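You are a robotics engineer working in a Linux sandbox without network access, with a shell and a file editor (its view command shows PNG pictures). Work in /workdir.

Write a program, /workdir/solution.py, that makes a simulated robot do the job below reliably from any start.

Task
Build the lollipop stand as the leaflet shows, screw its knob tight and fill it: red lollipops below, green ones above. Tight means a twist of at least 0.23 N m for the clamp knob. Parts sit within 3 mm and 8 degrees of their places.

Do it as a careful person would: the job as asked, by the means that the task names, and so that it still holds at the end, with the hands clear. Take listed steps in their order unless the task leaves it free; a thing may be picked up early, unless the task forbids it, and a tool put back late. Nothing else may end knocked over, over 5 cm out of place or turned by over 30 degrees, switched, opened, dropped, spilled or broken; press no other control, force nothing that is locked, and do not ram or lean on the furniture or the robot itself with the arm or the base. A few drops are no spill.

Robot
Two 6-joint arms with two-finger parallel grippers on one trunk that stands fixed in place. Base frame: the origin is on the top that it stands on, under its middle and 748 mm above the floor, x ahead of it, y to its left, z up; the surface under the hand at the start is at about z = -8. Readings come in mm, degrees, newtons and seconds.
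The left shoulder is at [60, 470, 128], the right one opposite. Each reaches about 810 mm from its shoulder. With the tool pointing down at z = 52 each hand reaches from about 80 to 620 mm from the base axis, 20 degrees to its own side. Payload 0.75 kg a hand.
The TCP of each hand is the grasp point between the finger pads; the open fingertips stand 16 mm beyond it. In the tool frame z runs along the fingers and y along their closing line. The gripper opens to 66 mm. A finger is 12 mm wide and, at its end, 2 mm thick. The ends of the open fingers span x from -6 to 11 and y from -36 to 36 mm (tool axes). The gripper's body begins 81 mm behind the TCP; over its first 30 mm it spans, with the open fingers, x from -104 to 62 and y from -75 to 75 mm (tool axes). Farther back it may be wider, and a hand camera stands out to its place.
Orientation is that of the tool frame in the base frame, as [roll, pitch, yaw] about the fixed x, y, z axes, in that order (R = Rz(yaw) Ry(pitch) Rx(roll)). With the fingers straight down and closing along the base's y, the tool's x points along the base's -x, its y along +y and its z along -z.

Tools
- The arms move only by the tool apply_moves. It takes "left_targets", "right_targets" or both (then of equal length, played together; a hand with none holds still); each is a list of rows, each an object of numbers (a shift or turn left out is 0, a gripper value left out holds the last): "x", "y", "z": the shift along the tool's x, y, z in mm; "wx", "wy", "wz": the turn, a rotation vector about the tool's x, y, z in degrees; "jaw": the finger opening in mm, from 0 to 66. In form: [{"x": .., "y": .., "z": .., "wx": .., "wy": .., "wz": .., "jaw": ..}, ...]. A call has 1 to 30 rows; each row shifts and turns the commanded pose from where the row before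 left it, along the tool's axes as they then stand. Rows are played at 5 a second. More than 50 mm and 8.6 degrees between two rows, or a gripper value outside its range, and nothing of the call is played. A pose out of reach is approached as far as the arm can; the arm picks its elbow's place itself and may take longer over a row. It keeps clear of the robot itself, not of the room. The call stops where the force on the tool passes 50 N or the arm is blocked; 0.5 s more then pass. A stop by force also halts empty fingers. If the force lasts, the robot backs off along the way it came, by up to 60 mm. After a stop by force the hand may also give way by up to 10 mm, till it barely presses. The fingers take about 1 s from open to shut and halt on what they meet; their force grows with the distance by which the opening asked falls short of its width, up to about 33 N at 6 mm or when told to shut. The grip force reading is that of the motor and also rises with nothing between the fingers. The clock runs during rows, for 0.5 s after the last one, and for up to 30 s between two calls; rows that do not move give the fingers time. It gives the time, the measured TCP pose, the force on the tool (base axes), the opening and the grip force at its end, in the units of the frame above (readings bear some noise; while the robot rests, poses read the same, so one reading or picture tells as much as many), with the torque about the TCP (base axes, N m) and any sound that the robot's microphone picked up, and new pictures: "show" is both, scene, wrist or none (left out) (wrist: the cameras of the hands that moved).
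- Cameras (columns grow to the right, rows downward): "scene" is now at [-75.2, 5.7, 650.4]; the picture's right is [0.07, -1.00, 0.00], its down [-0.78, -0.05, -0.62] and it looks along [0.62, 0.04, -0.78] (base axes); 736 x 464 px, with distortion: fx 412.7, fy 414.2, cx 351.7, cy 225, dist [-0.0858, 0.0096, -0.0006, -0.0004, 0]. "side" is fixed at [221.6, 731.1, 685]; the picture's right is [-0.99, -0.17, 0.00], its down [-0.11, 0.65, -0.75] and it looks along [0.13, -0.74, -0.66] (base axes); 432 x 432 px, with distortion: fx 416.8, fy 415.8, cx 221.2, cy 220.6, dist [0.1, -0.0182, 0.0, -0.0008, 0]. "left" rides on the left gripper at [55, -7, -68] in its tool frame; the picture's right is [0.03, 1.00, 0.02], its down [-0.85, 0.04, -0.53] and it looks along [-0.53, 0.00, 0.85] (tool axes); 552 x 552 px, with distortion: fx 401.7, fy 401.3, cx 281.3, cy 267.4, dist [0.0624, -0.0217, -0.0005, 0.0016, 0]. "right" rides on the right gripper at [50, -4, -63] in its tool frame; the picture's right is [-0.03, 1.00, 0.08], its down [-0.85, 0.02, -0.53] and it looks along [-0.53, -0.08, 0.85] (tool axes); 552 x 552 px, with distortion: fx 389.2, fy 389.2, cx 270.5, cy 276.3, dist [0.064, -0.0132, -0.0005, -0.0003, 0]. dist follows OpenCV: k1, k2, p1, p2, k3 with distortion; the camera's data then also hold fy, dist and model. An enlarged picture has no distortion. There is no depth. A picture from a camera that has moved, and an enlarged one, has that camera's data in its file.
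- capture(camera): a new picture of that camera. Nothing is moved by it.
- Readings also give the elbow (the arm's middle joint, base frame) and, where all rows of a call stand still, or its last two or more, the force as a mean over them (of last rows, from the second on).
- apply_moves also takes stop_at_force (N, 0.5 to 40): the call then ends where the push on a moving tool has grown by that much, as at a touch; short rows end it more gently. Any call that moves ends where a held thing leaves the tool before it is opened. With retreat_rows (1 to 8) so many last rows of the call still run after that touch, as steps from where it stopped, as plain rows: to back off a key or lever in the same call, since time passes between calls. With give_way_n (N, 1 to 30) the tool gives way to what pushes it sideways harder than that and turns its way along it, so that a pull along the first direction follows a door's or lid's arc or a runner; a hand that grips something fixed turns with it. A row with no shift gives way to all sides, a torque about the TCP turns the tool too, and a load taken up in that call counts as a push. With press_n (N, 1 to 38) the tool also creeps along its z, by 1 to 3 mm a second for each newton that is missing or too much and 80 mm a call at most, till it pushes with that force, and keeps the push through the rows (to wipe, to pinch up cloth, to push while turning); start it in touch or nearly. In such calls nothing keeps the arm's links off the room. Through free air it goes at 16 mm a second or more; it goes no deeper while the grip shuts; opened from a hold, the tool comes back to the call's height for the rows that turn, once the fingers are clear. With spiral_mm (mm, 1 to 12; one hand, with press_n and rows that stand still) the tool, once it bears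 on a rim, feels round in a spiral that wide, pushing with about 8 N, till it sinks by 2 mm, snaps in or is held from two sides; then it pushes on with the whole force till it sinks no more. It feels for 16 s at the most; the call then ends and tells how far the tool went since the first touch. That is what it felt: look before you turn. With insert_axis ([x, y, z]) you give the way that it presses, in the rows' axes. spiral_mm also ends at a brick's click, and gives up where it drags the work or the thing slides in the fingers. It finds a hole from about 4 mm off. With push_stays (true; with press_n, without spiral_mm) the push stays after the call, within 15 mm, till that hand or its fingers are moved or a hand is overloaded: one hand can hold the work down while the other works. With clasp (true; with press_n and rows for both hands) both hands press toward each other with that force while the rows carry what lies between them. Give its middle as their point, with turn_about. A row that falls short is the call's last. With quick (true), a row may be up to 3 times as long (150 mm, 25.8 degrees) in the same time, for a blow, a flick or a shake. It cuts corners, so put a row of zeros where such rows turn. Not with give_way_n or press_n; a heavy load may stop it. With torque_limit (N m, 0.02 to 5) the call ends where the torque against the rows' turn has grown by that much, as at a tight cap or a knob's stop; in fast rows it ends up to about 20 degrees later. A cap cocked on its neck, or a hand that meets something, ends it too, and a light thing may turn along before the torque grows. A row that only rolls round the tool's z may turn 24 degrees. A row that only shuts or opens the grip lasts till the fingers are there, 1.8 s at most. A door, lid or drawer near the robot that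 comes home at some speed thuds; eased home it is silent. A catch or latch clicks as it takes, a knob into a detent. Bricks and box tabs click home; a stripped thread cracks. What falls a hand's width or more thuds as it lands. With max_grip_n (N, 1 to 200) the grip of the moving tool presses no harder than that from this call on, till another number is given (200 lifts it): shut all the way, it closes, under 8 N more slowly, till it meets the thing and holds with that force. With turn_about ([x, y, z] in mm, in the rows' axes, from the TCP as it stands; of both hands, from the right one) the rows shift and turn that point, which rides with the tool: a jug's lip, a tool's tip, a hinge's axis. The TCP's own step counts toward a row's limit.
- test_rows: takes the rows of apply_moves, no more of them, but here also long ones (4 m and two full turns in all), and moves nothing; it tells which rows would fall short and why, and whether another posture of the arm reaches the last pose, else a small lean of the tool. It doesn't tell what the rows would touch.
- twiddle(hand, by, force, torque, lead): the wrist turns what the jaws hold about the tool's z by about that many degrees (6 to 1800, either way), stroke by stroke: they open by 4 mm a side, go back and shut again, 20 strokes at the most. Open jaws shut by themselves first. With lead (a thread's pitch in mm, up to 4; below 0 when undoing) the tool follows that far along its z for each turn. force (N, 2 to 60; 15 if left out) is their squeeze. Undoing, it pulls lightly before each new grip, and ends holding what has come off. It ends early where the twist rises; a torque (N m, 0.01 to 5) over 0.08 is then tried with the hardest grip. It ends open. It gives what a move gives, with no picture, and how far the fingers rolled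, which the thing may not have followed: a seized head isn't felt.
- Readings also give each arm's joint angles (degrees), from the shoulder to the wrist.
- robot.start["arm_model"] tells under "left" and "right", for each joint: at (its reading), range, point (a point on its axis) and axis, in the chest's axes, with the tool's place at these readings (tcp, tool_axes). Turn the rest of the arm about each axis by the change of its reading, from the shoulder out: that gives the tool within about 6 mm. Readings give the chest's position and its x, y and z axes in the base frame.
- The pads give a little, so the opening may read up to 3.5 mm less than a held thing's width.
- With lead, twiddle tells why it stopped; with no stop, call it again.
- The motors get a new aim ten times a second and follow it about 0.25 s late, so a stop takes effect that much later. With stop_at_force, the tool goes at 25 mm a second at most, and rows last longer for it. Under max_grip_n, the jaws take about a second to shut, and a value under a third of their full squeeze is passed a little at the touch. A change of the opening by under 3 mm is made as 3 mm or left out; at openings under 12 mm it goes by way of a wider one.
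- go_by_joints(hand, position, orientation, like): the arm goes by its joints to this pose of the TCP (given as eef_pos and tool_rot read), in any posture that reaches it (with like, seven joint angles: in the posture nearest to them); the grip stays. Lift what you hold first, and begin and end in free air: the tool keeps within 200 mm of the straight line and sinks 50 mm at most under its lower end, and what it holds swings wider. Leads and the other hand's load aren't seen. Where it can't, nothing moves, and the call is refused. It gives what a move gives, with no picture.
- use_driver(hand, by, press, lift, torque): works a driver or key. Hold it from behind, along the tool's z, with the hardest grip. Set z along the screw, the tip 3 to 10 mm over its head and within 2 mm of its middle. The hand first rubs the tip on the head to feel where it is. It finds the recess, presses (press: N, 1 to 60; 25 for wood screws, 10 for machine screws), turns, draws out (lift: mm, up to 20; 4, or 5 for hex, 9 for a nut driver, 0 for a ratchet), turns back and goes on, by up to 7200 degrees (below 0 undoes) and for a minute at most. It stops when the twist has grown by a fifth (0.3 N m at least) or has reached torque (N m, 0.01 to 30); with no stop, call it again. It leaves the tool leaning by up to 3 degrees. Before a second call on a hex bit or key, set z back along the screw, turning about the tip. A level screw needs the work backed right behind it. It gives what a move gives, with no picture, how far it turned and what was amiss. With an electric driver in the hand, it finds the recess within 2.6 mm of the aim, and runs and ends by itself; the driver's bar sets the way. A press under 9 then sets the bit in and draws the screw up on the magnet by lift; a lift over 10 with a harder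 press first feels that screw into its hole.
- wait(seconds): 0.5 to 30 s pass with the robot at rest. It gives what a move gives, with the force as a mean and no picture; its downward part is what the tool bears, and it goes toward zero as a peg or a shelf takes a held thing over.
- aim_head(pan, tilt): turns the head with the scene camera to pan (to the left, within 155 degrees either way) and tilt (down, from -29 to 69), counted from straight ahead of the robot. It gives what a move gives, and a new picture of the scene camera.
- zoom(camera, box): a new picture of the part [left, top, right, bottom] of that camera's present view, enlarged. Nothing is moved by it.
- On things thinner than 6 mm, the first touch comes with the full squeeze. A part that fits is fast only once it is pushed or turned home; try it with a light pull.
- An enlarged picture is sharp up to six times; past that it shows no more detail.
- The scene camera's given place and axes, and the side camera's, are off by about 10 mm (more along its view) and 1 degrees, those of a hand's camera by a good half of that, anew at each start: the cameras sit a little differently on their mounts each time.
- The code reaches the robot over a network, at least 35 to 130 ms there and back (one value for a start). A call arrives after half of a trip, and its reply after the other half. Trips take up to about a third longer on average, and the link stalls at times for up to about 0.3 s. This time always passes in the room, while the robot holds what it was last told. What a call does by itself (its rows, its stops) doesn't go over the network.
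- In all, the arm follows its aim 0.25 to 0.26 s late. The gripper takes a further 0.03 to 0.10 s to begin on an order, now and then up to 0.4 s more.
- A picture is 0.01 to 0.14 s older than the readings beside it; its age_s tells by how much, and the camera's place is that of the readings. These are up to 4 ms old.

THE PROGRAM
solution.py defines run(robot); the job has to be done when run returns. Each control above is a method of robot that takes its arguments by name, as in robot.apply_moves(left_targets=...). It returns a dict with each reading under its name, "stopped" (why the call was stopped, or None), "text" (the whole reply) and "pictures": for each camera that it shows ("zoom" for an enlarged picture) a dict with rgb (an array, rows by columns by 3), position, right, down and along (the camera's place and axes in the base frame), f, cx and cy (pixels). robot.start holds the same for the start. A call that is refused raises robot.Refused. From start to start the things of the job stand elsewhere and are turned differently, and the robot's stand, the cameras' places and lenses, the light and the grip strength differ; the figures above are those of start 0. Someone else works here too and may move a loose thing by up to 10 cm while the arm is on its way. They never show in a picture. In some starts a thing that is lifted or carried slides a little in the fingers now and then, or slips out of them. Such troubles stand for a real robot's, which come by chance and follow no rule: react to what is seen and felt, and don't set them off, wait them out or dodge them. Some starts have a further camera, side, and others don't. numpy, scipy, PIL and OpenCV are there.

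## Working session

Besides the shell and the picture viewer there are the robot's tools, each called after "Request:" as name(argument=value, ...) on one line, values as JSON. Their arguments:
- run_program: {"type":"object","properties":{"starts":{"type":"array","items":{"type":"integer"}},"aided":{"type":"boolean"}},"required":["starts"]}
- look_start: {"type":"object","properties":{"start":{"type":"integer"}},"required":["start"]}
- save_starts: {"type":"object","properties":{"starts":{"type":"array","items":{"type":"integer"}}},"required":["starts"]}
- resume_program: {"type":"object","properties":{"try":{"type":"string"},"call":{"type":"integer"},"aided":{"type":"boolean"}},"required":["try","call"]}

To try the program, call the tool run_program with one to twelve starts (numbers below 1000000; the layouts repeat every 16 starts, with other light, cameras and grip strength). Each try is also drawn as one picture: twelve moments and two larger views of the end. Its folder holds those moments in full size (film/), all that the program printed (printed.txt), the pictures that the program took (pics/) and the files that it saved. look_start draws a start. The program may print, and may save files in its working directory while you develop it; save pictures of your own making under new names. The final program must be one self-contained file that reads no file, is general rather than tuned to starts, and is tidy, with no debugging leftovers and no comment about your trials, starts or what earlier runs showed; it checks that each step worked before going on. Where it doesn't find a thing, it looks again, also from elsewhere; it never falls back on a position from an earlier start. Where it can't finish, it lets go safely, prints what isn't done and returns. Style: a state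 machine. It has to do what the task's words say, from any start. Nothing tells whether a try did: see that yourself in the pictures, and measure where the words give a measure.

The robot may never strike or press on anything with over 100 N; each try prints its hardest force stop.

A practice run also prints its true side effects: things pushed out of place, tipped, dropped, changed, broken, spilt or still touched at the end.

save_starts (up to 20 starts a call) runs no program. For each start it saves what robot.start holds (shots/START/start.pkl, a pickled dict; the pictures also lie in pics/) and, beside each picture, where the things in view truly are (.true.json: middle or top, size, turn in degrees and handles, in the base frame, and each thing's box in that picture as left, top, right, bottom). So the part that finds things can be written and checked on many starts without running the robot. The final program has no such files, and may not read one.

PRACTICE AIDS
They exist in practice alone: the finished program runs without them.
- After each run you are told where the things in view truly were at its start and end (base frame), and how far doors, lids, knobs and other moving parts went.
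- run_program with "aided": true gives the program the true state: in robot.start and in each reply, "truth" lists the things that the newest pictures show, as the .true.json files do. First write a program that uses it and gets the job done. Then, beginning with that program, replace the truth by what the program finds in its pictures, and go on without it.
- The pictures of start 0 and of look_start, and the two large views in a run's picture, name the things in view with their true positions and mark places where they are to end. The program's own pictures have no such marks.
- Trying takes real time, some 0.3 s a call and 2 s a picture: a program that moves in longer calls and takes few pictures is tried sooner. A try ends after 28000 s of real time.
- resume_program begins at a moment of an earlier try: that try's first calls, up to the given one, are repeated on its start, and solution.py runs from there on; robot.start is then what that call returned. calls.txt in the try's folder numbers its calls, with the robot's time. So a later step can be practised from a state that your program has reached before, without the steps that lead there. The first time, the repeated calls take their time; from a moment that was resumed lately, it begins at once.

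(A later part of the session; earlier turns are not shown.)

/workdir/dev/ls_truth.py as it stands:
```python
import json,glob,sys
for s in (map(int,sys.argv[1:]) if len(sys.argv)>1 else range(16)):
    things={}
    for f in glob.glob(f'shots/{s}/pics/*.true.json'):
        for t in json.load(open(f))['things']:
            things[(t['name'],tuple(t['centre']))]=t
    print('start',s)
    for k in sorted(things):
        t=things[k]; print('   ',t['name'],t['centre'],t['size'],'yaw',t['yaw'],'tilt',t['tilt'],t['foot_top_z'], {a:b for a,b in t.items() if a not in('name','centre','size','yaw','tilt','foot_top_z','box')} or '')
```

View /workdir/dev/m0.png

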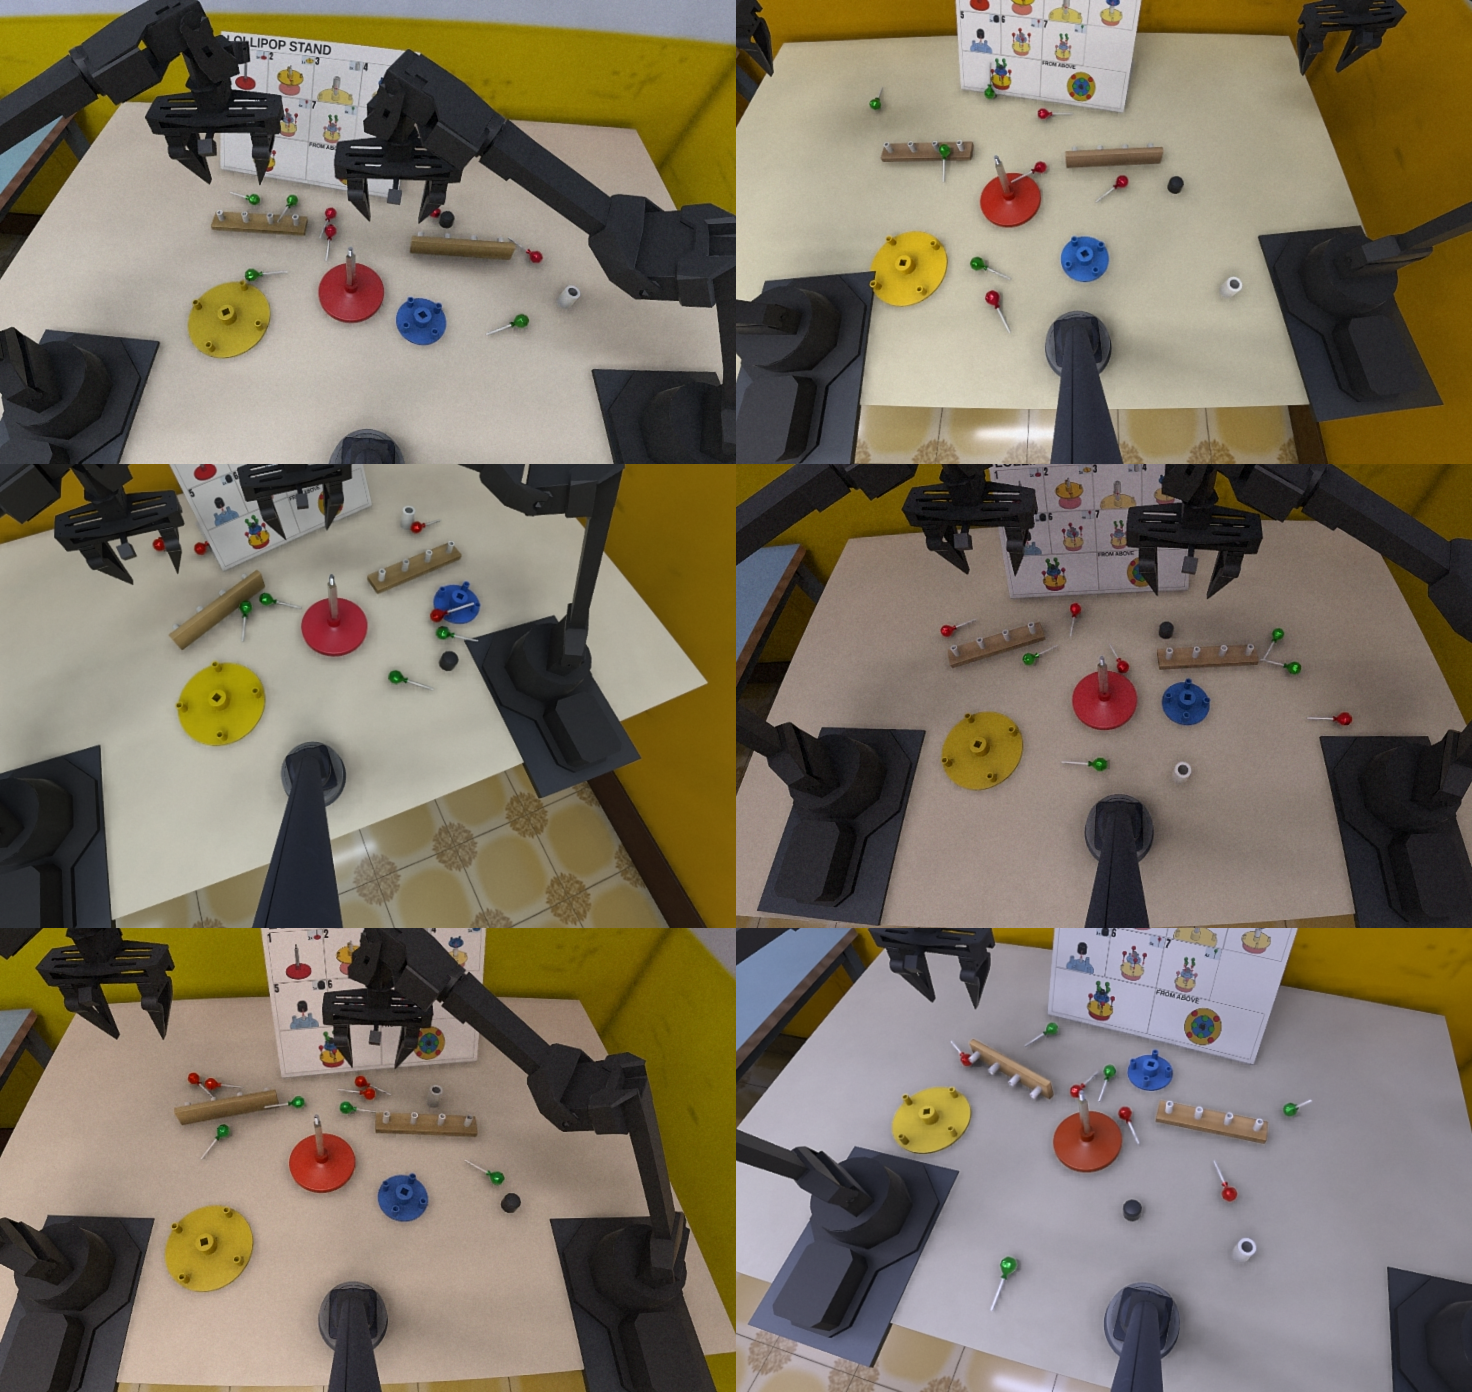

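View /workdir/dev/m1.png

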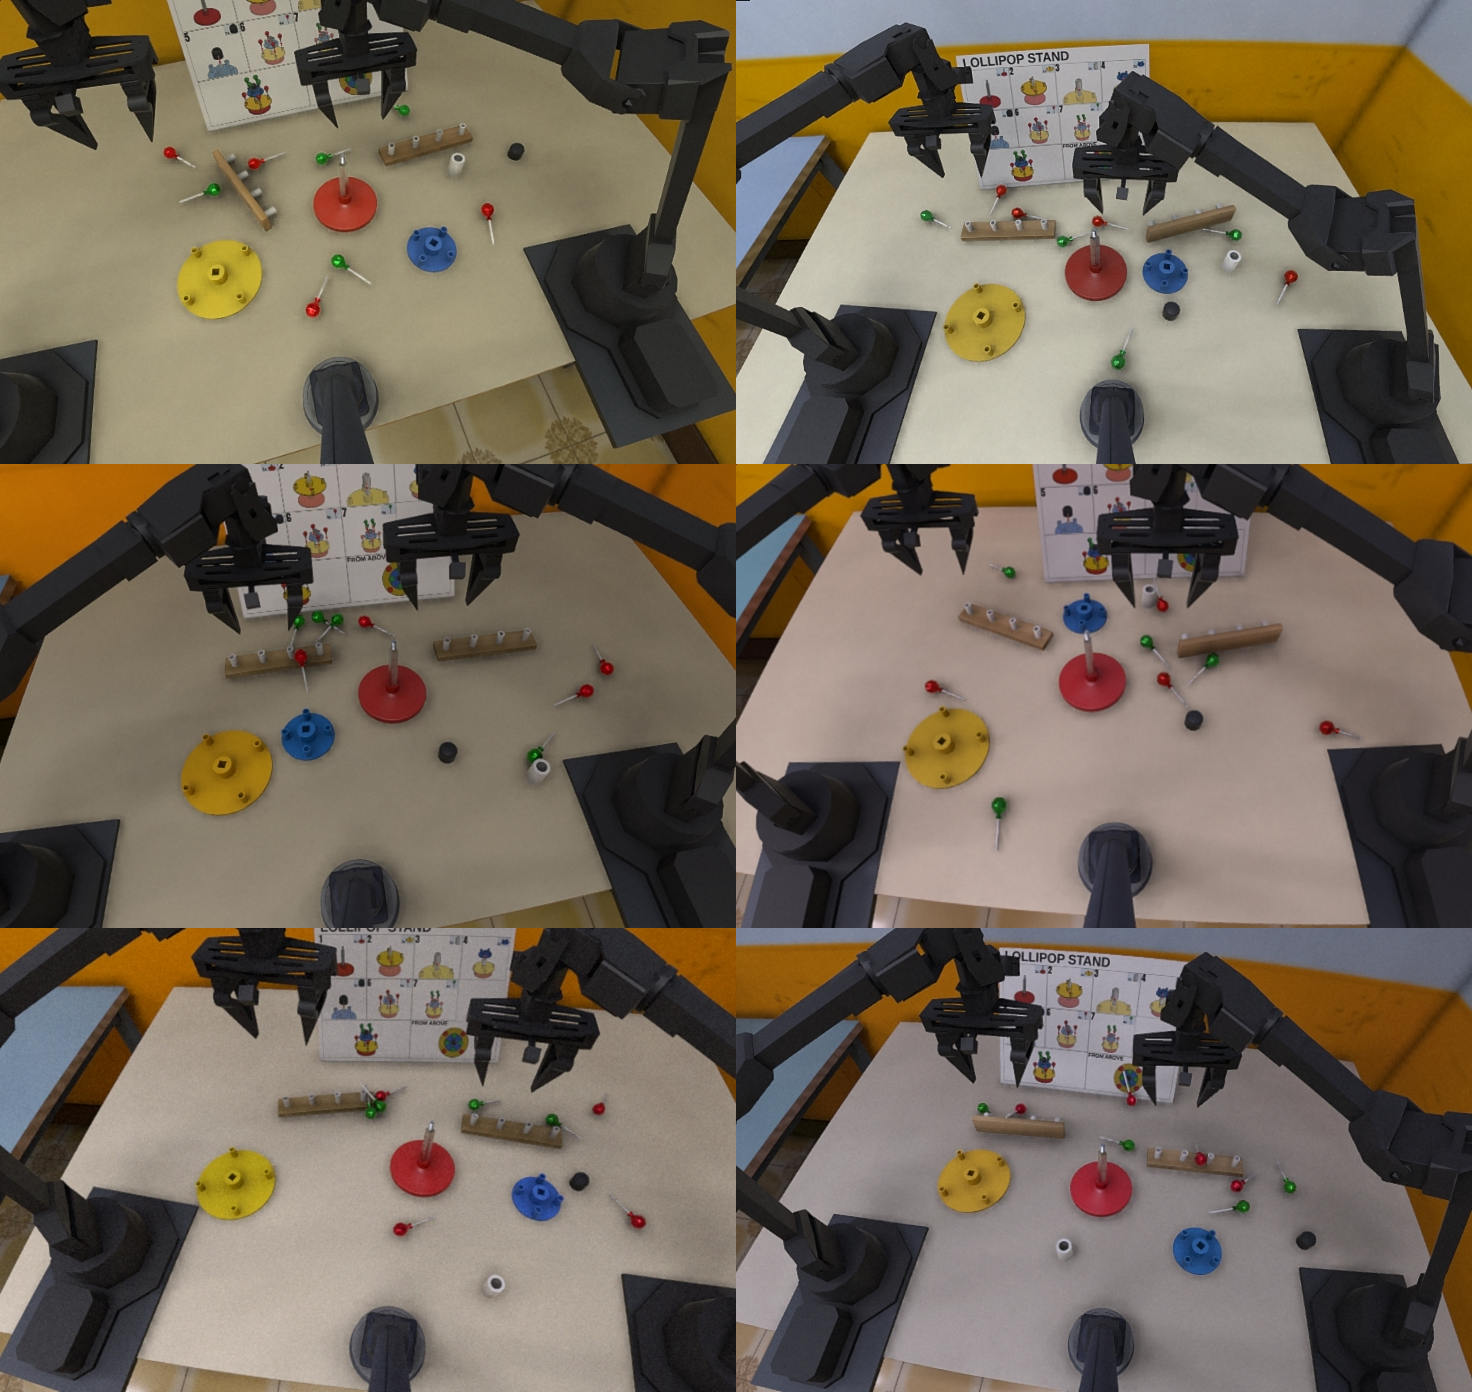

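```bash
cd /workdir; python3 dev/ls_truth.py 7 8 9 11 12 13 14 15 | grep -v holder | cut -c1-110 | awk '{$1=$1};1' | sed 's/\.0//g'; cat > solution.py <<'E'
import numpy as np, time
def proj(p,P):
    d=np.array(P)-p['position']; z=d@p['along']; x=d@p['right']/z; y=d@p['down']/z
    k=p['dist']; r=x*x+y*y; s=1+k[0]*r+k[1]*r*r
    return p['cx']+p['f']*x*s,p['cy']+p['fy']*y*s
def run(robot):
    t=time.time()
    r=robot.aim_head(pan=0,tilt=45)
    print(r['text'], time.time()-t)
    p=r['pictures']['scene']
    for th in r['truth'] if isinstance(r['truth'],list) else r['truth']['things']:
        print(th)
    for P,w in [((620,60,130),125),((171,301,6),55),((156,-27,6),35),((290,80,60),50),((149,145,0),35),((292,-224,6),30),((70,-274,13),30)]:
        u,v=proj(p,P)
        try:
            t=time.time()
            z=robot.zoom(camera='scene',box=[int(u-w),int(v-w),int(u+w),int(v+w)])
            q=z['pictures']['zoom']
            print([int(u-w),int(v-w),int(u+w),int(v+w)],{a:(b if a!='rgb' else b.shape) for a,b in q.items()},time.time()-t)
        except robot.Refused as e: print('refused',e)
    print(z['text'], z.keys())
E
```

```text
start 7
clamp knob [193, -109, 9] [33, 33, 29] yaw 174 tilt 0 [-5, 24]
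green lollipop [117, -19, 3] [27, 25, 88] yaw 95 tilt 81 [-20, 27]
green lollipop [361, 97, 3] [27, 25, 88] yaw 38 tilt 81 [-21, 28]
green lollipop [392, -241, 3] [27, 25, 88] yaw 169 tilt 81 [-21, 28]
green lollipop [393, 437, 3] [27, 25, 88] yaw -14 tilt 81 [-21, 28]
large tier [157, 258, 9] [161, 161, 29] yaw 68 tilt 0 [-5, 24]
leaflet [634, 155, 133] [439, 201, 277] yaw -81 tilt 0 [-5, 272]
lollipop stand foot [277, 44, 74] [132, 132, 159] yaw -124 tilt 0 [-5, 154]
red lollipop [256, -355, 3] [27, 25, 88] yaw -117 tilt 81 [-21, 28]
red lollipop [401, 19, 3] [27, 25, 88] yaw -2 tilt 81 [-21, 28]
red lollipop [417, 212, 3] [27, 25, 88] yaw 18 tilt 81 [-20, 27]
red lollipop [463, 303, 3] [27, 25, 88] yaw -95 tilt 81 [-21, 28]
small tier [284, -103, 9] [97, 97, 29] yaw -99 tilt 0 [-5, 24]
spacer sleeve [307, -244, 16] [29, 27, 43] yaw 158 tilt 0 [-5, 38]
start 8
clamp knob [208, -170, 8] [31, 31, 27] yaw 62 tilt 0 [-6, 21]
green lollipop [196, -335, 2] [25, 24, 83] yaw 32 tilt 81 [-21, 25]
green lollipop [513, 4, 4] [25, 24, 83] yaw -138 tilt 84 [-18, 25]
green lollipop [514, 72, 2] [25, 24, 83] yaw -101 tilt 81 [-21, 25]
green lollipop [527, 3, 2] [25, 24, 83] yaw 132 tilt 81 [-21, 25]
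large tier [230, 195, 8] [151, 151, 27] yaw 75 tilt 0 [-6, 21]
leaflet [678, -46, 137] [451, 207, 285] yaw -90 tilt 0 [-6, 279]
lollipop stand foot [342, -99, 69] [124, 124, 149] yaw -81 tilt 0 [-6, 143]
red lollipop [285, -427, 2] [25, 24, 83] yaw -167 tilt 81 [-16, 20]
red lollipop [364, -519, 2] [25, 24, 83] yaw 78 tilt 81 [-21, 25]
red lollipop [408, 58, 10] [25, 24, 83] yaw 48 tilt 69 [-19, 40]
red lollipop [504, -93, 2] [25, 24, 83] yaw 152 tilt 81 [-21, 25]
small tier [276, 57, 8] [91, 91, 27] yaw -2 tilt 0 [-6, 21]
spacer sleeve [148, -304, 15] [27, 26, 41] yaw 170 tilt 0 [-6, 35]
start 9
clamp knob [226, -139, 12] [30, 30, 27] yaw -81 tilt 0 [-2, 25]
green lollipop [59, 178, 6] [25, 23, 81] yaw -116 tilt 81 [-15, 28]
green lollipop [329, -168, 6] [25, 23, 81] yaw -113 tilt 81 [-15, 28]
green lollipop [372, -86, 6] [25, 23, 81] yaw -60 tilt 81 [-16, 29]
green lollipop [612, 235, 6] [25, 23, 81] yaw 117 tilt 81 [-15, 28]
large tier [193, 282, 12] [148, 148, 27] yaw 145 tilt 0 [-2, 25]
leaflet [667, -77, 133] [426, 195, 269] yaw -90 tilt 0 [-2, 268]
lollipop stand foot [313, 33, 71] [122, 122, 146] yaw -91 tilt 0 [-2, 145]
red lollipop [195, -393, 6] [25, 23, 81] yaw -41 tilt 81 [-15, 28]
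red lollipop [287, -111, 6] [25, 23, 81] yaw -79 tilt 81 [-15, 28]
red lollipop [299, 302, 6] [25, 23, 81] yaw -27 tilt 81 [-16, 29]
red lollipop [489, -99, 37] [25, 23, 81] yaw -148 tilt 156 [-7, 80]
small tier [471, 48, 12] [89, 89, 27] yaw -97 tilt 0 [-2, 25]
spacer sleeve [502, -81, 18] [27, 25, 40] yaw -151 tilt 0 [-2, 38]
start 11
clamp knob [330, -305, 6] [30, 30, 26] yaw -108 tilt 0 [-7, 19]
green lollipop [443, 96, 27] [24, 23, 79] yaw 167 tilt 139 [-11, 65]
green lollipop [447, 104, 10] [24, 23, 79] yaw -100 tilt 100 [-12, 32]
green lollipop [451, -288, 5] [24, 23, 79] yaw 146 tilt 90 [-7, 16]
green lollipop [491, -132, 1] [24, 23, 79] yaw 23 tilt 81 [-21, 23]
large tier [225, 312, 6] [145, 145, 26] yaw 157 tilt 0 [-7, 19]
leaflet [677, 51, 119] [398, 183, 252] yaw -81 tilt 0 [-7, 245]
lollipop stand foot [314, -18, 65] [119, 119, 143] yaw -55 tilt 0 [-7, 136]
red lollipop [199, -17, 1] [24, 23, 79] yaw -121 tilt 81 [-20, 22]
red lollipop [286, -386, 1] [24, 23, 79] yaw 119 tilt 81 [-21, 23]
red lollipop [486, 63, 1] [24, 23, 79] yaw 69 tilt 81 [-20, 22]
red lollipop [537, -379, 1] [24, 23, 79] yaw -93 tilt 81 [-20, 22]
small tier [287, -226, 6] [87, 87, 26] yaw 81 tilt 0 [-7, 19]
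spacer sleeve [110, -146, 13] [26, 25, 39] yaw -164 tilt 0 [-7, 32]
start 12
clamp knob [223, -382, 7] [32, 32, 28] yaw 8 tilt 0 [-7, 21]
green lollipop [277, -231, 1] [26, 25, 86] yaw -167 tilt 81 [-18, 20]
green lollipop [371, -364, 1] [26, 25, 86] yaw 75 tilt 81 [-22, 24]
green lollipop [420, 9, 1] [26, 25, 86] yaw -20 tilt 81 [-18, 20]
green lollipop [465, 314, 1] [26, 25, 86] yaw -33 tilt 81 [-18, 20]
large tier [288, 303, 7] [156, 156, 28] yaw 86 tilt 0 [-7, 21]
leaflet [671, 97, 132] [441, 202, 279] yaw -93 tilt 0 [-7, 271]
lollipop stand foot [298, 31, 70] [128, 128, 154] yaw -57 tilt 0 [-7, 147]
red lollipop [350, -274, 1] [26, 25, 86] yaw -166 tilt 81 [-22, 24]
red lollipop [408, -173, 9] [26, 25, 86] yaw 141 tilt 69 [-21, 40]
red lollipop [464, 251, 21] [26, 25, 86] yaw -81 tilt 120 [-16, 58]
red lollipop [567, -6, 26] [26, 25, 86] yaw 175 tilt 131 [-15, 67]
small tier [185, -165, 7] [94, 94, 28] yaw -40 tilt 0 [-7, 21]
spacer sleeve [151, 84, 14] [28, 27, 42] yaw -88 tilt 0 [-7, 35]
start 13
clamp knob [331, -303, 7] [30, 30, 26] yaw 126 tilt 0 [-6, 20]
green lollipop [241, 361, 2] [24, 23, 80] yaw 140 tilt 81 [-16, 20]
green lollipop [506, -181, 2] [24, 23, 80] yaw -40 tilt 81 [-19, 23]
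green lollipop [507, -370, 2] [24, 23, 80] yaw 33 tilt 81 [-19, 23]
green lollipop [557, 225, 2] [24, 23, 80] yaw 55 tilt 81 [-19, 23]
large tier [174, 199, 7] [146, 146, 26] yaw 28 tilt 0 [-6, 20]
leaflet [676, -73, 137] [453, 208, 286] yaw -92 tilt 0 [-6, 280]
lollipop stand foot [318, -24, 66] [120, 120, 144] yaw -138 tilt 0 [-6, 139]
red lollipop [272, 165, 2] [24, 23, 80] yaw 110 tilt 81 [-20, 24]
red lollipop [332, 51, 2] [24, 23, 80] yaw 117 tilt 81 [-20, 24]
red lollipop [369, 349, 2] [24, 23, 80] yaw -136 tilt 81 [-19, 23]
red lollipop [418, -512, 2] [24, 23, 80] yaw -110 tilt 81 [-19, 23]
small tier [107, -181, 7] [88, 88, 26] yaw 22 tilt 0 [-6, 20]
spacer sleeve [469, -391, 14] [26, 25, 39] yaw -139 tilt 0 [-6, 34]
start 14
clamp knob [494, -71, 5] [31, 31, 27] yaw -64 tilt 0 [-8, 19]
green lollipop [344, 153, 0] [25, 24, 82] yaw -9 tilt 81 [-21, 21]
green lollipop [453, 68, 0] [25, 24, 82] yaw 52 tilt 81 [-23, 23]
green lollipop [477, -3, 0] [25, 24, 82] yaw -146 tilt 81 [-21, 21]
green lollipop [562, -119, 4] [25, 24, 82] yaw 15 tilt 90 [-9, 17]
large tier [152, 193, 5] [149, 149, 27] yaw 151 tilt 0 [-8, 19]
leaflet [659, -42, 131] [441, 202, 278] yaw -79 tilt 0 [-8, 270]
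lollipop stand foot [297, 3, 65] [122, 122, 147] yaw -131 tilt 0 [-8, 139]
red lollipop [226, 143, 0] [25, 24, 82] yaw -70 tilt 81 [-21, 21]
red lollipop [324, -88, 0] [25, 24, 82] yaw -88 tilt 81 [-23, 23]
red lollipop [386, -433, 0] [25, 24, 82] yaw 84 tilt 81 [-21, 21]
red lollipop [441, -94, 0] [25, 24, 82] yaw 117 tilt 81 [-21, 21]
small tier [182, -217, 5] [90, 90, 27] yaw -100 tilt 0 [-8, 19]
spacer sleeve [451, -361, 12] [27, 25, 40] yaw 25 tilt 0 [-8, 32]
start 15
clamp knob [226, -61, 5] [31, 31, 27] yaw 134 tilt 0 [-9, 18]
green lollipop [164, -204, -1] [25, 24, 83] yaw -71 tilt 81 [-23, 21]
green lollipop [272, 424, -1] [25, 24, 83] yaw -100 tilt 81 [-23, 21]
green lollipop [464, -189, -1] [25, 24, 83] yaw 43 tilt 81 [-19, 17]
green lollipop [480, 32, 3] [25, 24, 83] yaw -99 tilt 90 [-14, 20]
large tier [200, 268, 5] [151, 151, 27] yaw 4 tilt 0 [-9, 18]
leaflet [646, 156, 126] [429, 197, 271] yaw -79 tilt 0 [-9, 262]
lollipop stand foot [287, 93, 66] [124, 124, 150] yaw -132 tilt 0 [-9, 140]
red lollipop [145, 111, -1] [25, 24, 83] yaw -161 tilt 81 [-23, 21]
red lollipop [363, 407, -1] [25, 24, 83] yaw -32 tilt 81 [-24, 22]
red lollipop [462, 151, -1] [25, 24, 83] yaw -47 tilt 81 [-19, 17]
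red lollipop [497, -97, -1] [25, 24, 83] yaw 139 tilt 81 [-23, 21]
small tier [161, -309, 5] [91, 91, 27] yaw 132 tilt 0 [-9, 18]
spacer sleeve [336, -159, 11] [27, 26, 41] yaw 108 tilt 0 [-9, 32]
```

Request:
run_program(starts=[1], aided=true)

```text
start 1: the program ran to its end; ended at 2 s after 8 calls; force stops 0; side effects: none; picture: runs/003_start1/film.png
truly, at the start (base frame, mm): large tier middle [171.0, 301.0, 6.0], turned -102.0 degrees; small tier middle [156.0, -27.0, 6.0], turned 27.0 degrees; spacer sleeve middle [70.0, -274.0, 13.0], turned -40.0 degrees; red lollipop middle [71.0, 129.0, 1.0], turned 108.0 degrees; green lollipop middle [392.0, 245.0, 9.0], turned -80.0 degrees; green lollipop middle [616.0, 427.0, 1.0], turned -91.0 degrees; red lollipop middle [348.0, 68.0, 7.0], turned -147.0 degrees; green lollipop middle [602.0, 149.0, 28.0], turned 45.0 degrees; red lollipop middle [295.0, -94.0, 1.0], turned 32.0 degrees; green lollipop middle [149.0, 145.0, 1.0], turned -21.0 degrees; red lollipop middle [508.0, 4.0, 1.0], turned -4.0 degrees; clamp knob middle [292.0, -224.0, 6.0], turned 35.0 degrees; lollipop holder middle [434.0, 288.0, 11.0], turned -96.0 degrees; lollipop holder middle [375.0, -108.0, 14.0], turned -92.0 degrees
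truly, at the end (base frame, mm): large tier middle [171.0, 301.0, 6.0], turned -102.0 degrees; small tier middle [156.0, -27.0, 6.0], turned 27.0 degrees; spacer sleeve middle [70.0, -274.0, 13.0], turned -40.0 degrees; red lollipop middle [71.0, 129.0, 1.0], turned 108.0 degrees; green lollipop middle [392.0, 245.0, 9.0], turned -80.0 degrees; green lollipop middle [616.0, 427.0, 1.0], turned -91.0 degrees; red lollipop middle [348.0, 68.0, 7.0], turned -147.0 degrees; green lollipop middle [602.0, 149.0, 28.0], turned 45.0 degrees; red lollipop middle [295.0, -94.0, 1.0], turned 32.0 degrees; green lollipop middle [149.0, 145.0, 1.0], turned -21.0 degrees; red lollipop middle [508.0, 4.0, 1.0], turned -4.0 degrees; clamp knob middle [292.0, -224.0, 6.0], turned 35.0 degrees; lollipop holder middle [434.0, 288.0, 11.0], turned -96.0 degrees; lollipop holder middle [375.0, -108.0, 14.0], turned -92.0 degrees
6.0], 'yaw': 35.0, 'tilt': 0, 'foot_top_z': [-7.0, 20.0]}
{'name': 'lollipop holder', 'centre': [434.0, 288.0, 11.0], 'size': [198.0, 41.0, 35.0], 'yaw': -96.0, 'tilt': 0, 'foot_top_z': [-7.0, 28.0]}
{'name': 'lollipop holder', 'centre': [375.0, -108.0, 14.0], 'size': [198.0, 41.0, 35.0], 'yaw': -92.0, 'tilt': 90, 'foot_top_z': [-7.0, 35.0]}
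[194, 53, 444, 303] {'position': array([-6.820e+01, -1.000e-01,  6.602e+02]), 'right': array([-4.e-04, -1.e+00,  0.e+00]), 'down': array([-7.087e-01,  3.000e-04, -7.055e-01]), 'along': array([ 7.055e-01, -3.000e-04, -7.087e-01]), 'f': 669.8, 'cx': 418.7, 'cy': 325.1, 'age_s': 0.047, 'rgb': (461, 736, 3)} 0.5266416072845459
[119, 340, 229, 450] {'position': array([-6.820e+01, -1.000e-01,  6.602e+02]), 'right': array([-4.e-04, -1.e+00,  0.e+00]), 'down': array([-7.087e-01,  3.000e-04, -7.055e-01]), 'along': array([ 7.055e-01, -3.000e-04, -7.087e-01]), 'f': 1435.5, 'cx': 1055.4, 'cy': -434.3, 'age_s': 0.04, 'rgb': (461, 736, 3)} 0.5086517333984375
[326, 371, 396, 441] {'position': array([-6.820e+01, -1.000e-01,  6.602e+02]), 'right': array([-4.e-04, -1.e+00,  0.e+00]), 'down': array([-7.087e-01,  3.000e-04, -7.055e-01]), 'along': array([ 7.055e-01, -3.000e-04, -7.087e-01]), 'f': 2323.2, 'cx': 271.5, 'cy': -894.6, 'age_s': 0.037, 'rgb': (461, 736, 3)} 0.503777265548706
[251, 271, 351, 371] {'position': array([-6.820e+01, -1.000e-01,  6.602e+02]), 'right': array([-4.e-04, -1.e+00,  0.e+00]), 'down': array([-7.087e-01,  3.000e-04, -7.055e-01]), 'along': array([ 7.055e-01, -3.000e-04, -7.087e-01]), 'f': 1686.0, 'cx': 573.9, 'cy': -192.1, 'age_s': 0.033, 'rgb': (461, 736, 3)} 0.5113446712493896
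[225, 376, 295, 446] {'position': array([-6.820e+01, -1.000e-01,  6.602e+02]), 'right': array([-4.e-04, -1.e+00,  0.e+00]), 'down': array([-7.087e-01,  3.000e-04, -7.055e-01]), 'along': array([ 7.055e-01, -3.000e-04, -7.087e-01]), 'f': 2275.8, 'cx': 906.5, 'cy': -909.0, 'age_s': 0.039, 'rgb': (461, 736, 3)} 0.48953819274902344
[430, 304, 490, 364] {'position': array([-6.820e+01, -1.000e-01,  6.602e+02]), 'right': array([-4.e-04, -1.e+00,  0.e+00]), 'down': array([-7.087e-01,  3.000e-04, -7.055e-01]), 'along': array([ 7.055e-01, -3.000e-04, -7.087e-01]), 'f': 2756.1, 'cx': -487.6, 'cy': -560.2, 'age_s': 0.046, 'rgb': (461, 736, 3)} 0.47827839851379395
refused 488 is not a number from 0 to 464
7.36 times; it has an f, cx and cy of its own dict_keys(['stopped', 'text', '7.36 times; it has an f, cx and cy of its own', 'truth', 'pictures'])
```

```bash
cd /workdir; ls runs/003_start1 runs/003_start1/pics runs/003_start1/film; cat runs/003_start1/calls.txt; python3 -c "
import cv2,numpy as np,glob
f=sorted(glob.glob('runs/003_start1/pics/*zoom*.png'))
im=[cv2.imread(x) for x in f]
cv2.imwrite('dev/m.png',np.vstack([np.hstack(im[i:i+2]) for i in (0,2,4)]))
"
```

```text
runs/003_start1:
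calls.txt
film
film.png
pics
printed.txt
solution.py

runs/003_start1/film:
00_0s.png
01_0s.png
02_0s.png
03_1s.png
04_1s.png
05_1s.png
06_1s.png
07_1s.png
08_1s.png
09_2s.png
10_2s.png
11_2s.png

runs/003_start1/pics:
000_left.json
000_left.png
000_right.json
000_right.png
000_scene.json
000_scene.png
000_side.json
000_side.png
001_scene.json
001_scene.png
002_zoom.json
002_zoom.png
003_zoom.json
003_zoom.png
004_zoom.json
004_zoom.png
005_zoom.json
005_zoom.png
006_zoom.json
006_zoom.png
007_zoom.json
007_zoom.png
1 1.3 s aim_head
2 1.5 s zoom
3 1.6 s zoom
4 1.8 s zoom
5 1.9 s zoom
6 2.0 s zoom
7 2.2 s zoom
```

View /workdir/dev/m.png

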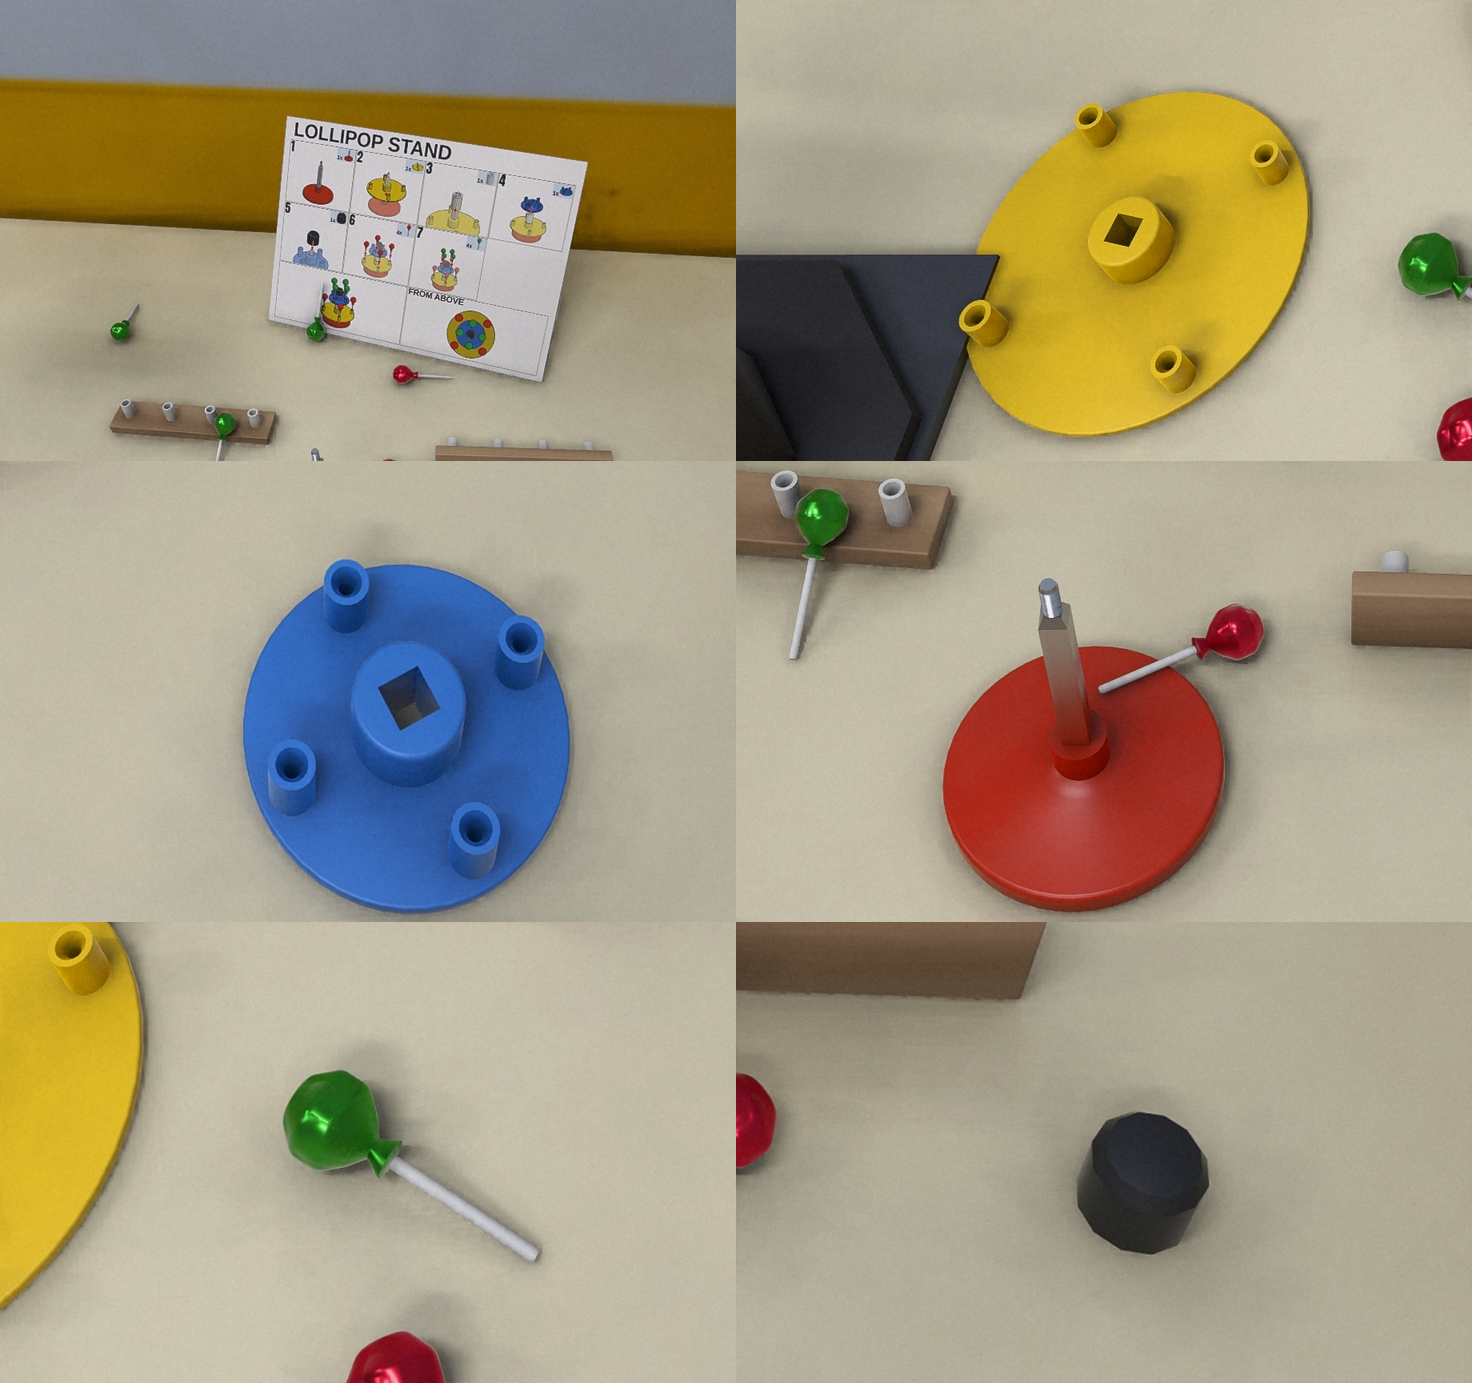

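```bash
cd /workdir; cat > solution.py <<'E'
import numpy as np, time, os, sys
def run(robot):
    print(os.getcwd(), os.listdir('.'))
    r=robot.aim_head(pan=0,tilt=60)
    def show(tag,r,t,h='right'):
        print(tag,r['t'],r[h+'_eef_pos'],r[h+'_tool_rot'],r[h+'_force'],r[h+'_joint angles'],r[h+'_grip_width'],r['stopped'],'%.2f'%(time.time()-t))
    def mv(tag,rows,**k):
        t=time.time(); r=robot.apply_moves(right_targets=rows,**k); show(tag,r,t); return r
    r=mv('zero',[{}]); print(r['text'])
    mv('zero',[{}])
    mv('far',[{'y':30,'x':8,'z':0}]*10)
    mv('zero',[{}]);mv('zero',[{}]*5)
    for ax in 'xyz':
        for sg in (1,-1):
            for i in range(5): mv(ax+str(sg),[{ax:sg*1.0}])
    for j in (66,40,20,0):
        mv('jaw',[{'jaw':j}],show='wrist')
    robot.capture(camera='scene')
    z=robot.zoom(camera='right',box=[180,180,380,380]); q=z['pictures']['zoom']; print({a:(b if a!='rgb' else b.shape) for a,b in q.items()})
    z=robot.zoom(camera='scene',box=[380,20,600,200])
    r=robot.aim_head(pan=0,tilt=45)
    z=robot.zoom(camera='scene',box=[270,95,470,200])
    z=robot.zoom(camera='scene',box=[260,150,460,265])
    print(robot.test_rows(right_targets=[{'wy':80},{'wy':80}])['text'])
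E
```

```text
(no output)
```

Request:
run_program(starts=[1])

```text
start 1: the program ran to its end; ended at 40 s after 47 calls; force stops 0; side effects: none; picture: runs/004_start1/film.png
truly, at the start (base frame, mm): large tier middle [171.0, 301.0, 6.0], turned -102.0 degrees; small tier middle [156.0, -27.0, 6.0], turned 27.0 degrees; spacer sleeve middle [70.0, -274.0, 13.0], turned -40.0 degrees; red lollipop middle [71.0, 129.0, 1.0], turned 108.0 degrees; green lollipop middle [392.0, 245.0, 9.0], turned -80.0 degrees; green lollipop middle [616.0, 427.0, 1.0], turned -91.0 degrees; red lollipop middle [348.0, 68.0, 7.0], turned -147.0 degrees; green lollipop middle [602.0, 149.0, 28.0], turned 45.0 degrees; red lollipop middle [295.0, -94.0, 1.0], turned 32.0 degrees; green lollipop middle [149.0, 145.0, 1.0], turned -21.0 degrees; red lollipop middle [508.0, 4.0, 1.0], turned -4.0 degrees; clamp knob middle [292.0, -224.0, 6.0], turned 35.0 degrees; lollipop holder middle [434.0, 288.0, 11.0], turned -96.0 degrees; lollipop holder middle [375.0, -108.0, 14.0], turned -92.0 degrees
truly, at the end (base frame, mm): large tier middle [171.0, 301.0, 6.0], turned -102.0 degrees; small tier middle [156.0, -27.0, 6.0], turned 27.0 degrees; spacer sleeve middle [70.0, -274.0, 13.0], turned -40.0 degrees; red lollipop middle [71.0, 129.0, 1.0], turned 108.0 degrees; green lollipop middle [392.0, 245.0, 9.0], turned -80.0 degrees; green lollipop middle [616.0, 427.0, 1.0], turned -91.0 degrees; red lollipop middle [348.0, 68.0, 7.0], turned -147.0 degrees; green lollipop middle [602.0, 149.0, 28.0], turned 45.0 degrees; red lollipop middle [295.0, -94.0, 1.0], turned 32.0 degrees; green lollipop middle [149.0, 145.0, 1.0], turned -21.0 degrees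; red lollipop middle [508.0, 4.0, 1.0], turned -4.0 degrees; clamp knob middle [292.0, -224.0, 6.0], turned 35.0 degrees; lollipop holder middle [375.0, -108.0, 14.0], turned -92.0 degrees; lollipop holder middle [434.0, 288.0, 11.0], turned -96.0 degrees; lollipop stand foot middle [295.0, 107.0, 66.0], turned -89.0 degrees; leaflet middle [645.0, 11.0, 118.0], turned -108.0 degrees
7.8, 0.0, 85.3, -0.1, 87.9, 50.1] 66.1 None 0.74
y-1 23.8 [315.1, -167.0, 201.1] [-179.1, -0.5, 179.9] [1.5, 2.4, 1.0] [50.0, 7.8, 0.0, 85.3, -0.1, 87.9, 50.0] 66.1 None 0.50
y-1 24.6 [316.0, -168.1, 201.1] [-179.1, -0.5, 179.9] [3.7, 4.9, 2.6] [49.8, 7.8, 0.0, 85.3, -0.1, 88.0, 49.9] 66.1 None 0.49
z1 25.5 [315.8, -168.4, 200.7] [-179.0, -0.6, 179.9] [4.6, 6.1, 3.4] [49.8, 7.8, 0.0, 85.4, -0.1, 88.0, 49.9] 66.1 None 0.49
z1 26.3 [315.5, -168.5, 198.9] [-179.0, -0.6, 179.9] [4.2, 6.9, 3.5] [49.8, 7.8, 0.0, 85.7, -0.1, 87.7, 49.9] 66.1 None 0.49
z1 27.2 [315.9, -168.7, 198.6] [-179.0, -0.6, 179.9] [4.8, 5.3, 4.0] [49.7, 7.8, 0.0, 85.7, -0.1, 87.6, 49.8] 66.1 None 0.49
z1 28.0 [315.5, -169.1, 196.8] [-178.9, -0.7, 179.9] [5.2, 6.1, 2.7] [49.7, 7.8, 0.0, 86.1, -0.1, 87.4, 49.8] 66.1 None 0.75
z1 28.8 [315.8, -169.0, 196.2] [-179.0, -0.7, 179.9] [4.7, 5.9, 3.8] [49.7, 7.9, 0.0, 86.2, -0.1, 87.2, 49.8] 66.1 None 0.49
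z-1 29.7 [315.8, -169.0, 196.2] [-179.0, -0.7, 179.9] [4.8, 4.2, 1.9] [49.7, 7.9, 0.0, 86.2, -0.1, 87.2, 49.8] 66.1 None 0.49
z-1 30.6 [315.8, -169.0, 196.2] [-179.0, -0.7, 179.9] [3.3, 3.0, -0.2] [49.7, 7.8, 0.0, 86.2, -0.1, 87.2, 49.8] 66.1 None 0.53
z-1 31.4 [315.7, -169.1, 196.2] [-178.9, -0.7, 179.9] [1.2, 1.3, -1.9] [49.7, 7.8, 0.0, 86.2, -0.1, 87.2, 49.8] 66.1 None 0.48
z-1 32.3 [315.2, -169.7, 196.3] [-178.8, -0.8, 179.9] [0.6, 0.1, -2.6] [49.7, 7.8, 0.0, 86.2, -0.1, 87.4, 49.8] 66.1 None 0.50
z-1 33.1 [314.4, -170.3, 196.7] [-178.6, -1.0, 179.9] [-2.5, -3.2, -4.9] [49.7, 7.8, 0.0, 86.1, -0.1, 87.8, 49.8] 66.1 None 0.74
jaw 34.0 [314.4, -170.4, 196.7] [-178.6, -1.0, 179.9] [-1.8, -2.2, -5.6] [49.7, 7.8, 0.0, 86.1, -0.1, 87.8, 49.8] 66.1 None 0.98
jaw 35.2 [314.5, -170.4, 196.7] [-178.6, -1.1, 179.9] [-0.8, 0.0, -3.0] [49.7, 7.8, 0.0, 86.1, 0.0, 87.8, 49.7] 40.0 None 1.17
jaw 36.5 [314.5, -170.5, 196.7] [-178.7, -1.2, 179.9] [-1.0, -0.8, -2.8] [49.6, 7.8, 0.0, 86.1, 0.1, 87.8, 49.6] 20.0 None 1.14
jaw 37.5 [314.5, -170.5, 196.7] [-178.8, -1.3, 179.9] [-1.0, -1.1, -1.9] [49.5, 7.8, 0.0, 86.1, 0.3, 87.8, 49.5] 0.0 None 1.08
{'position': array([ 265.6, -161.9,  261.2]), 'right': array([-0.025 ,  0.9989, -0.0399]), 'down': array([0.8259, 0.0431, 0.5623]), 'along': array([ 0.5633, -0.019 , -0.826 ]), 'f': 1142.0, 'cx': 245.1, 'cy': 253.0, 'age_s': 0.022, 'rgb': (552, 552, 3)}
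right hand would fall short: row 1, 2 (row 1: joint 5 at its end (1 is at the shoulder); short by 1.0 mm and 29.0 degrees; no clear posture reaches the last pose from here)
```

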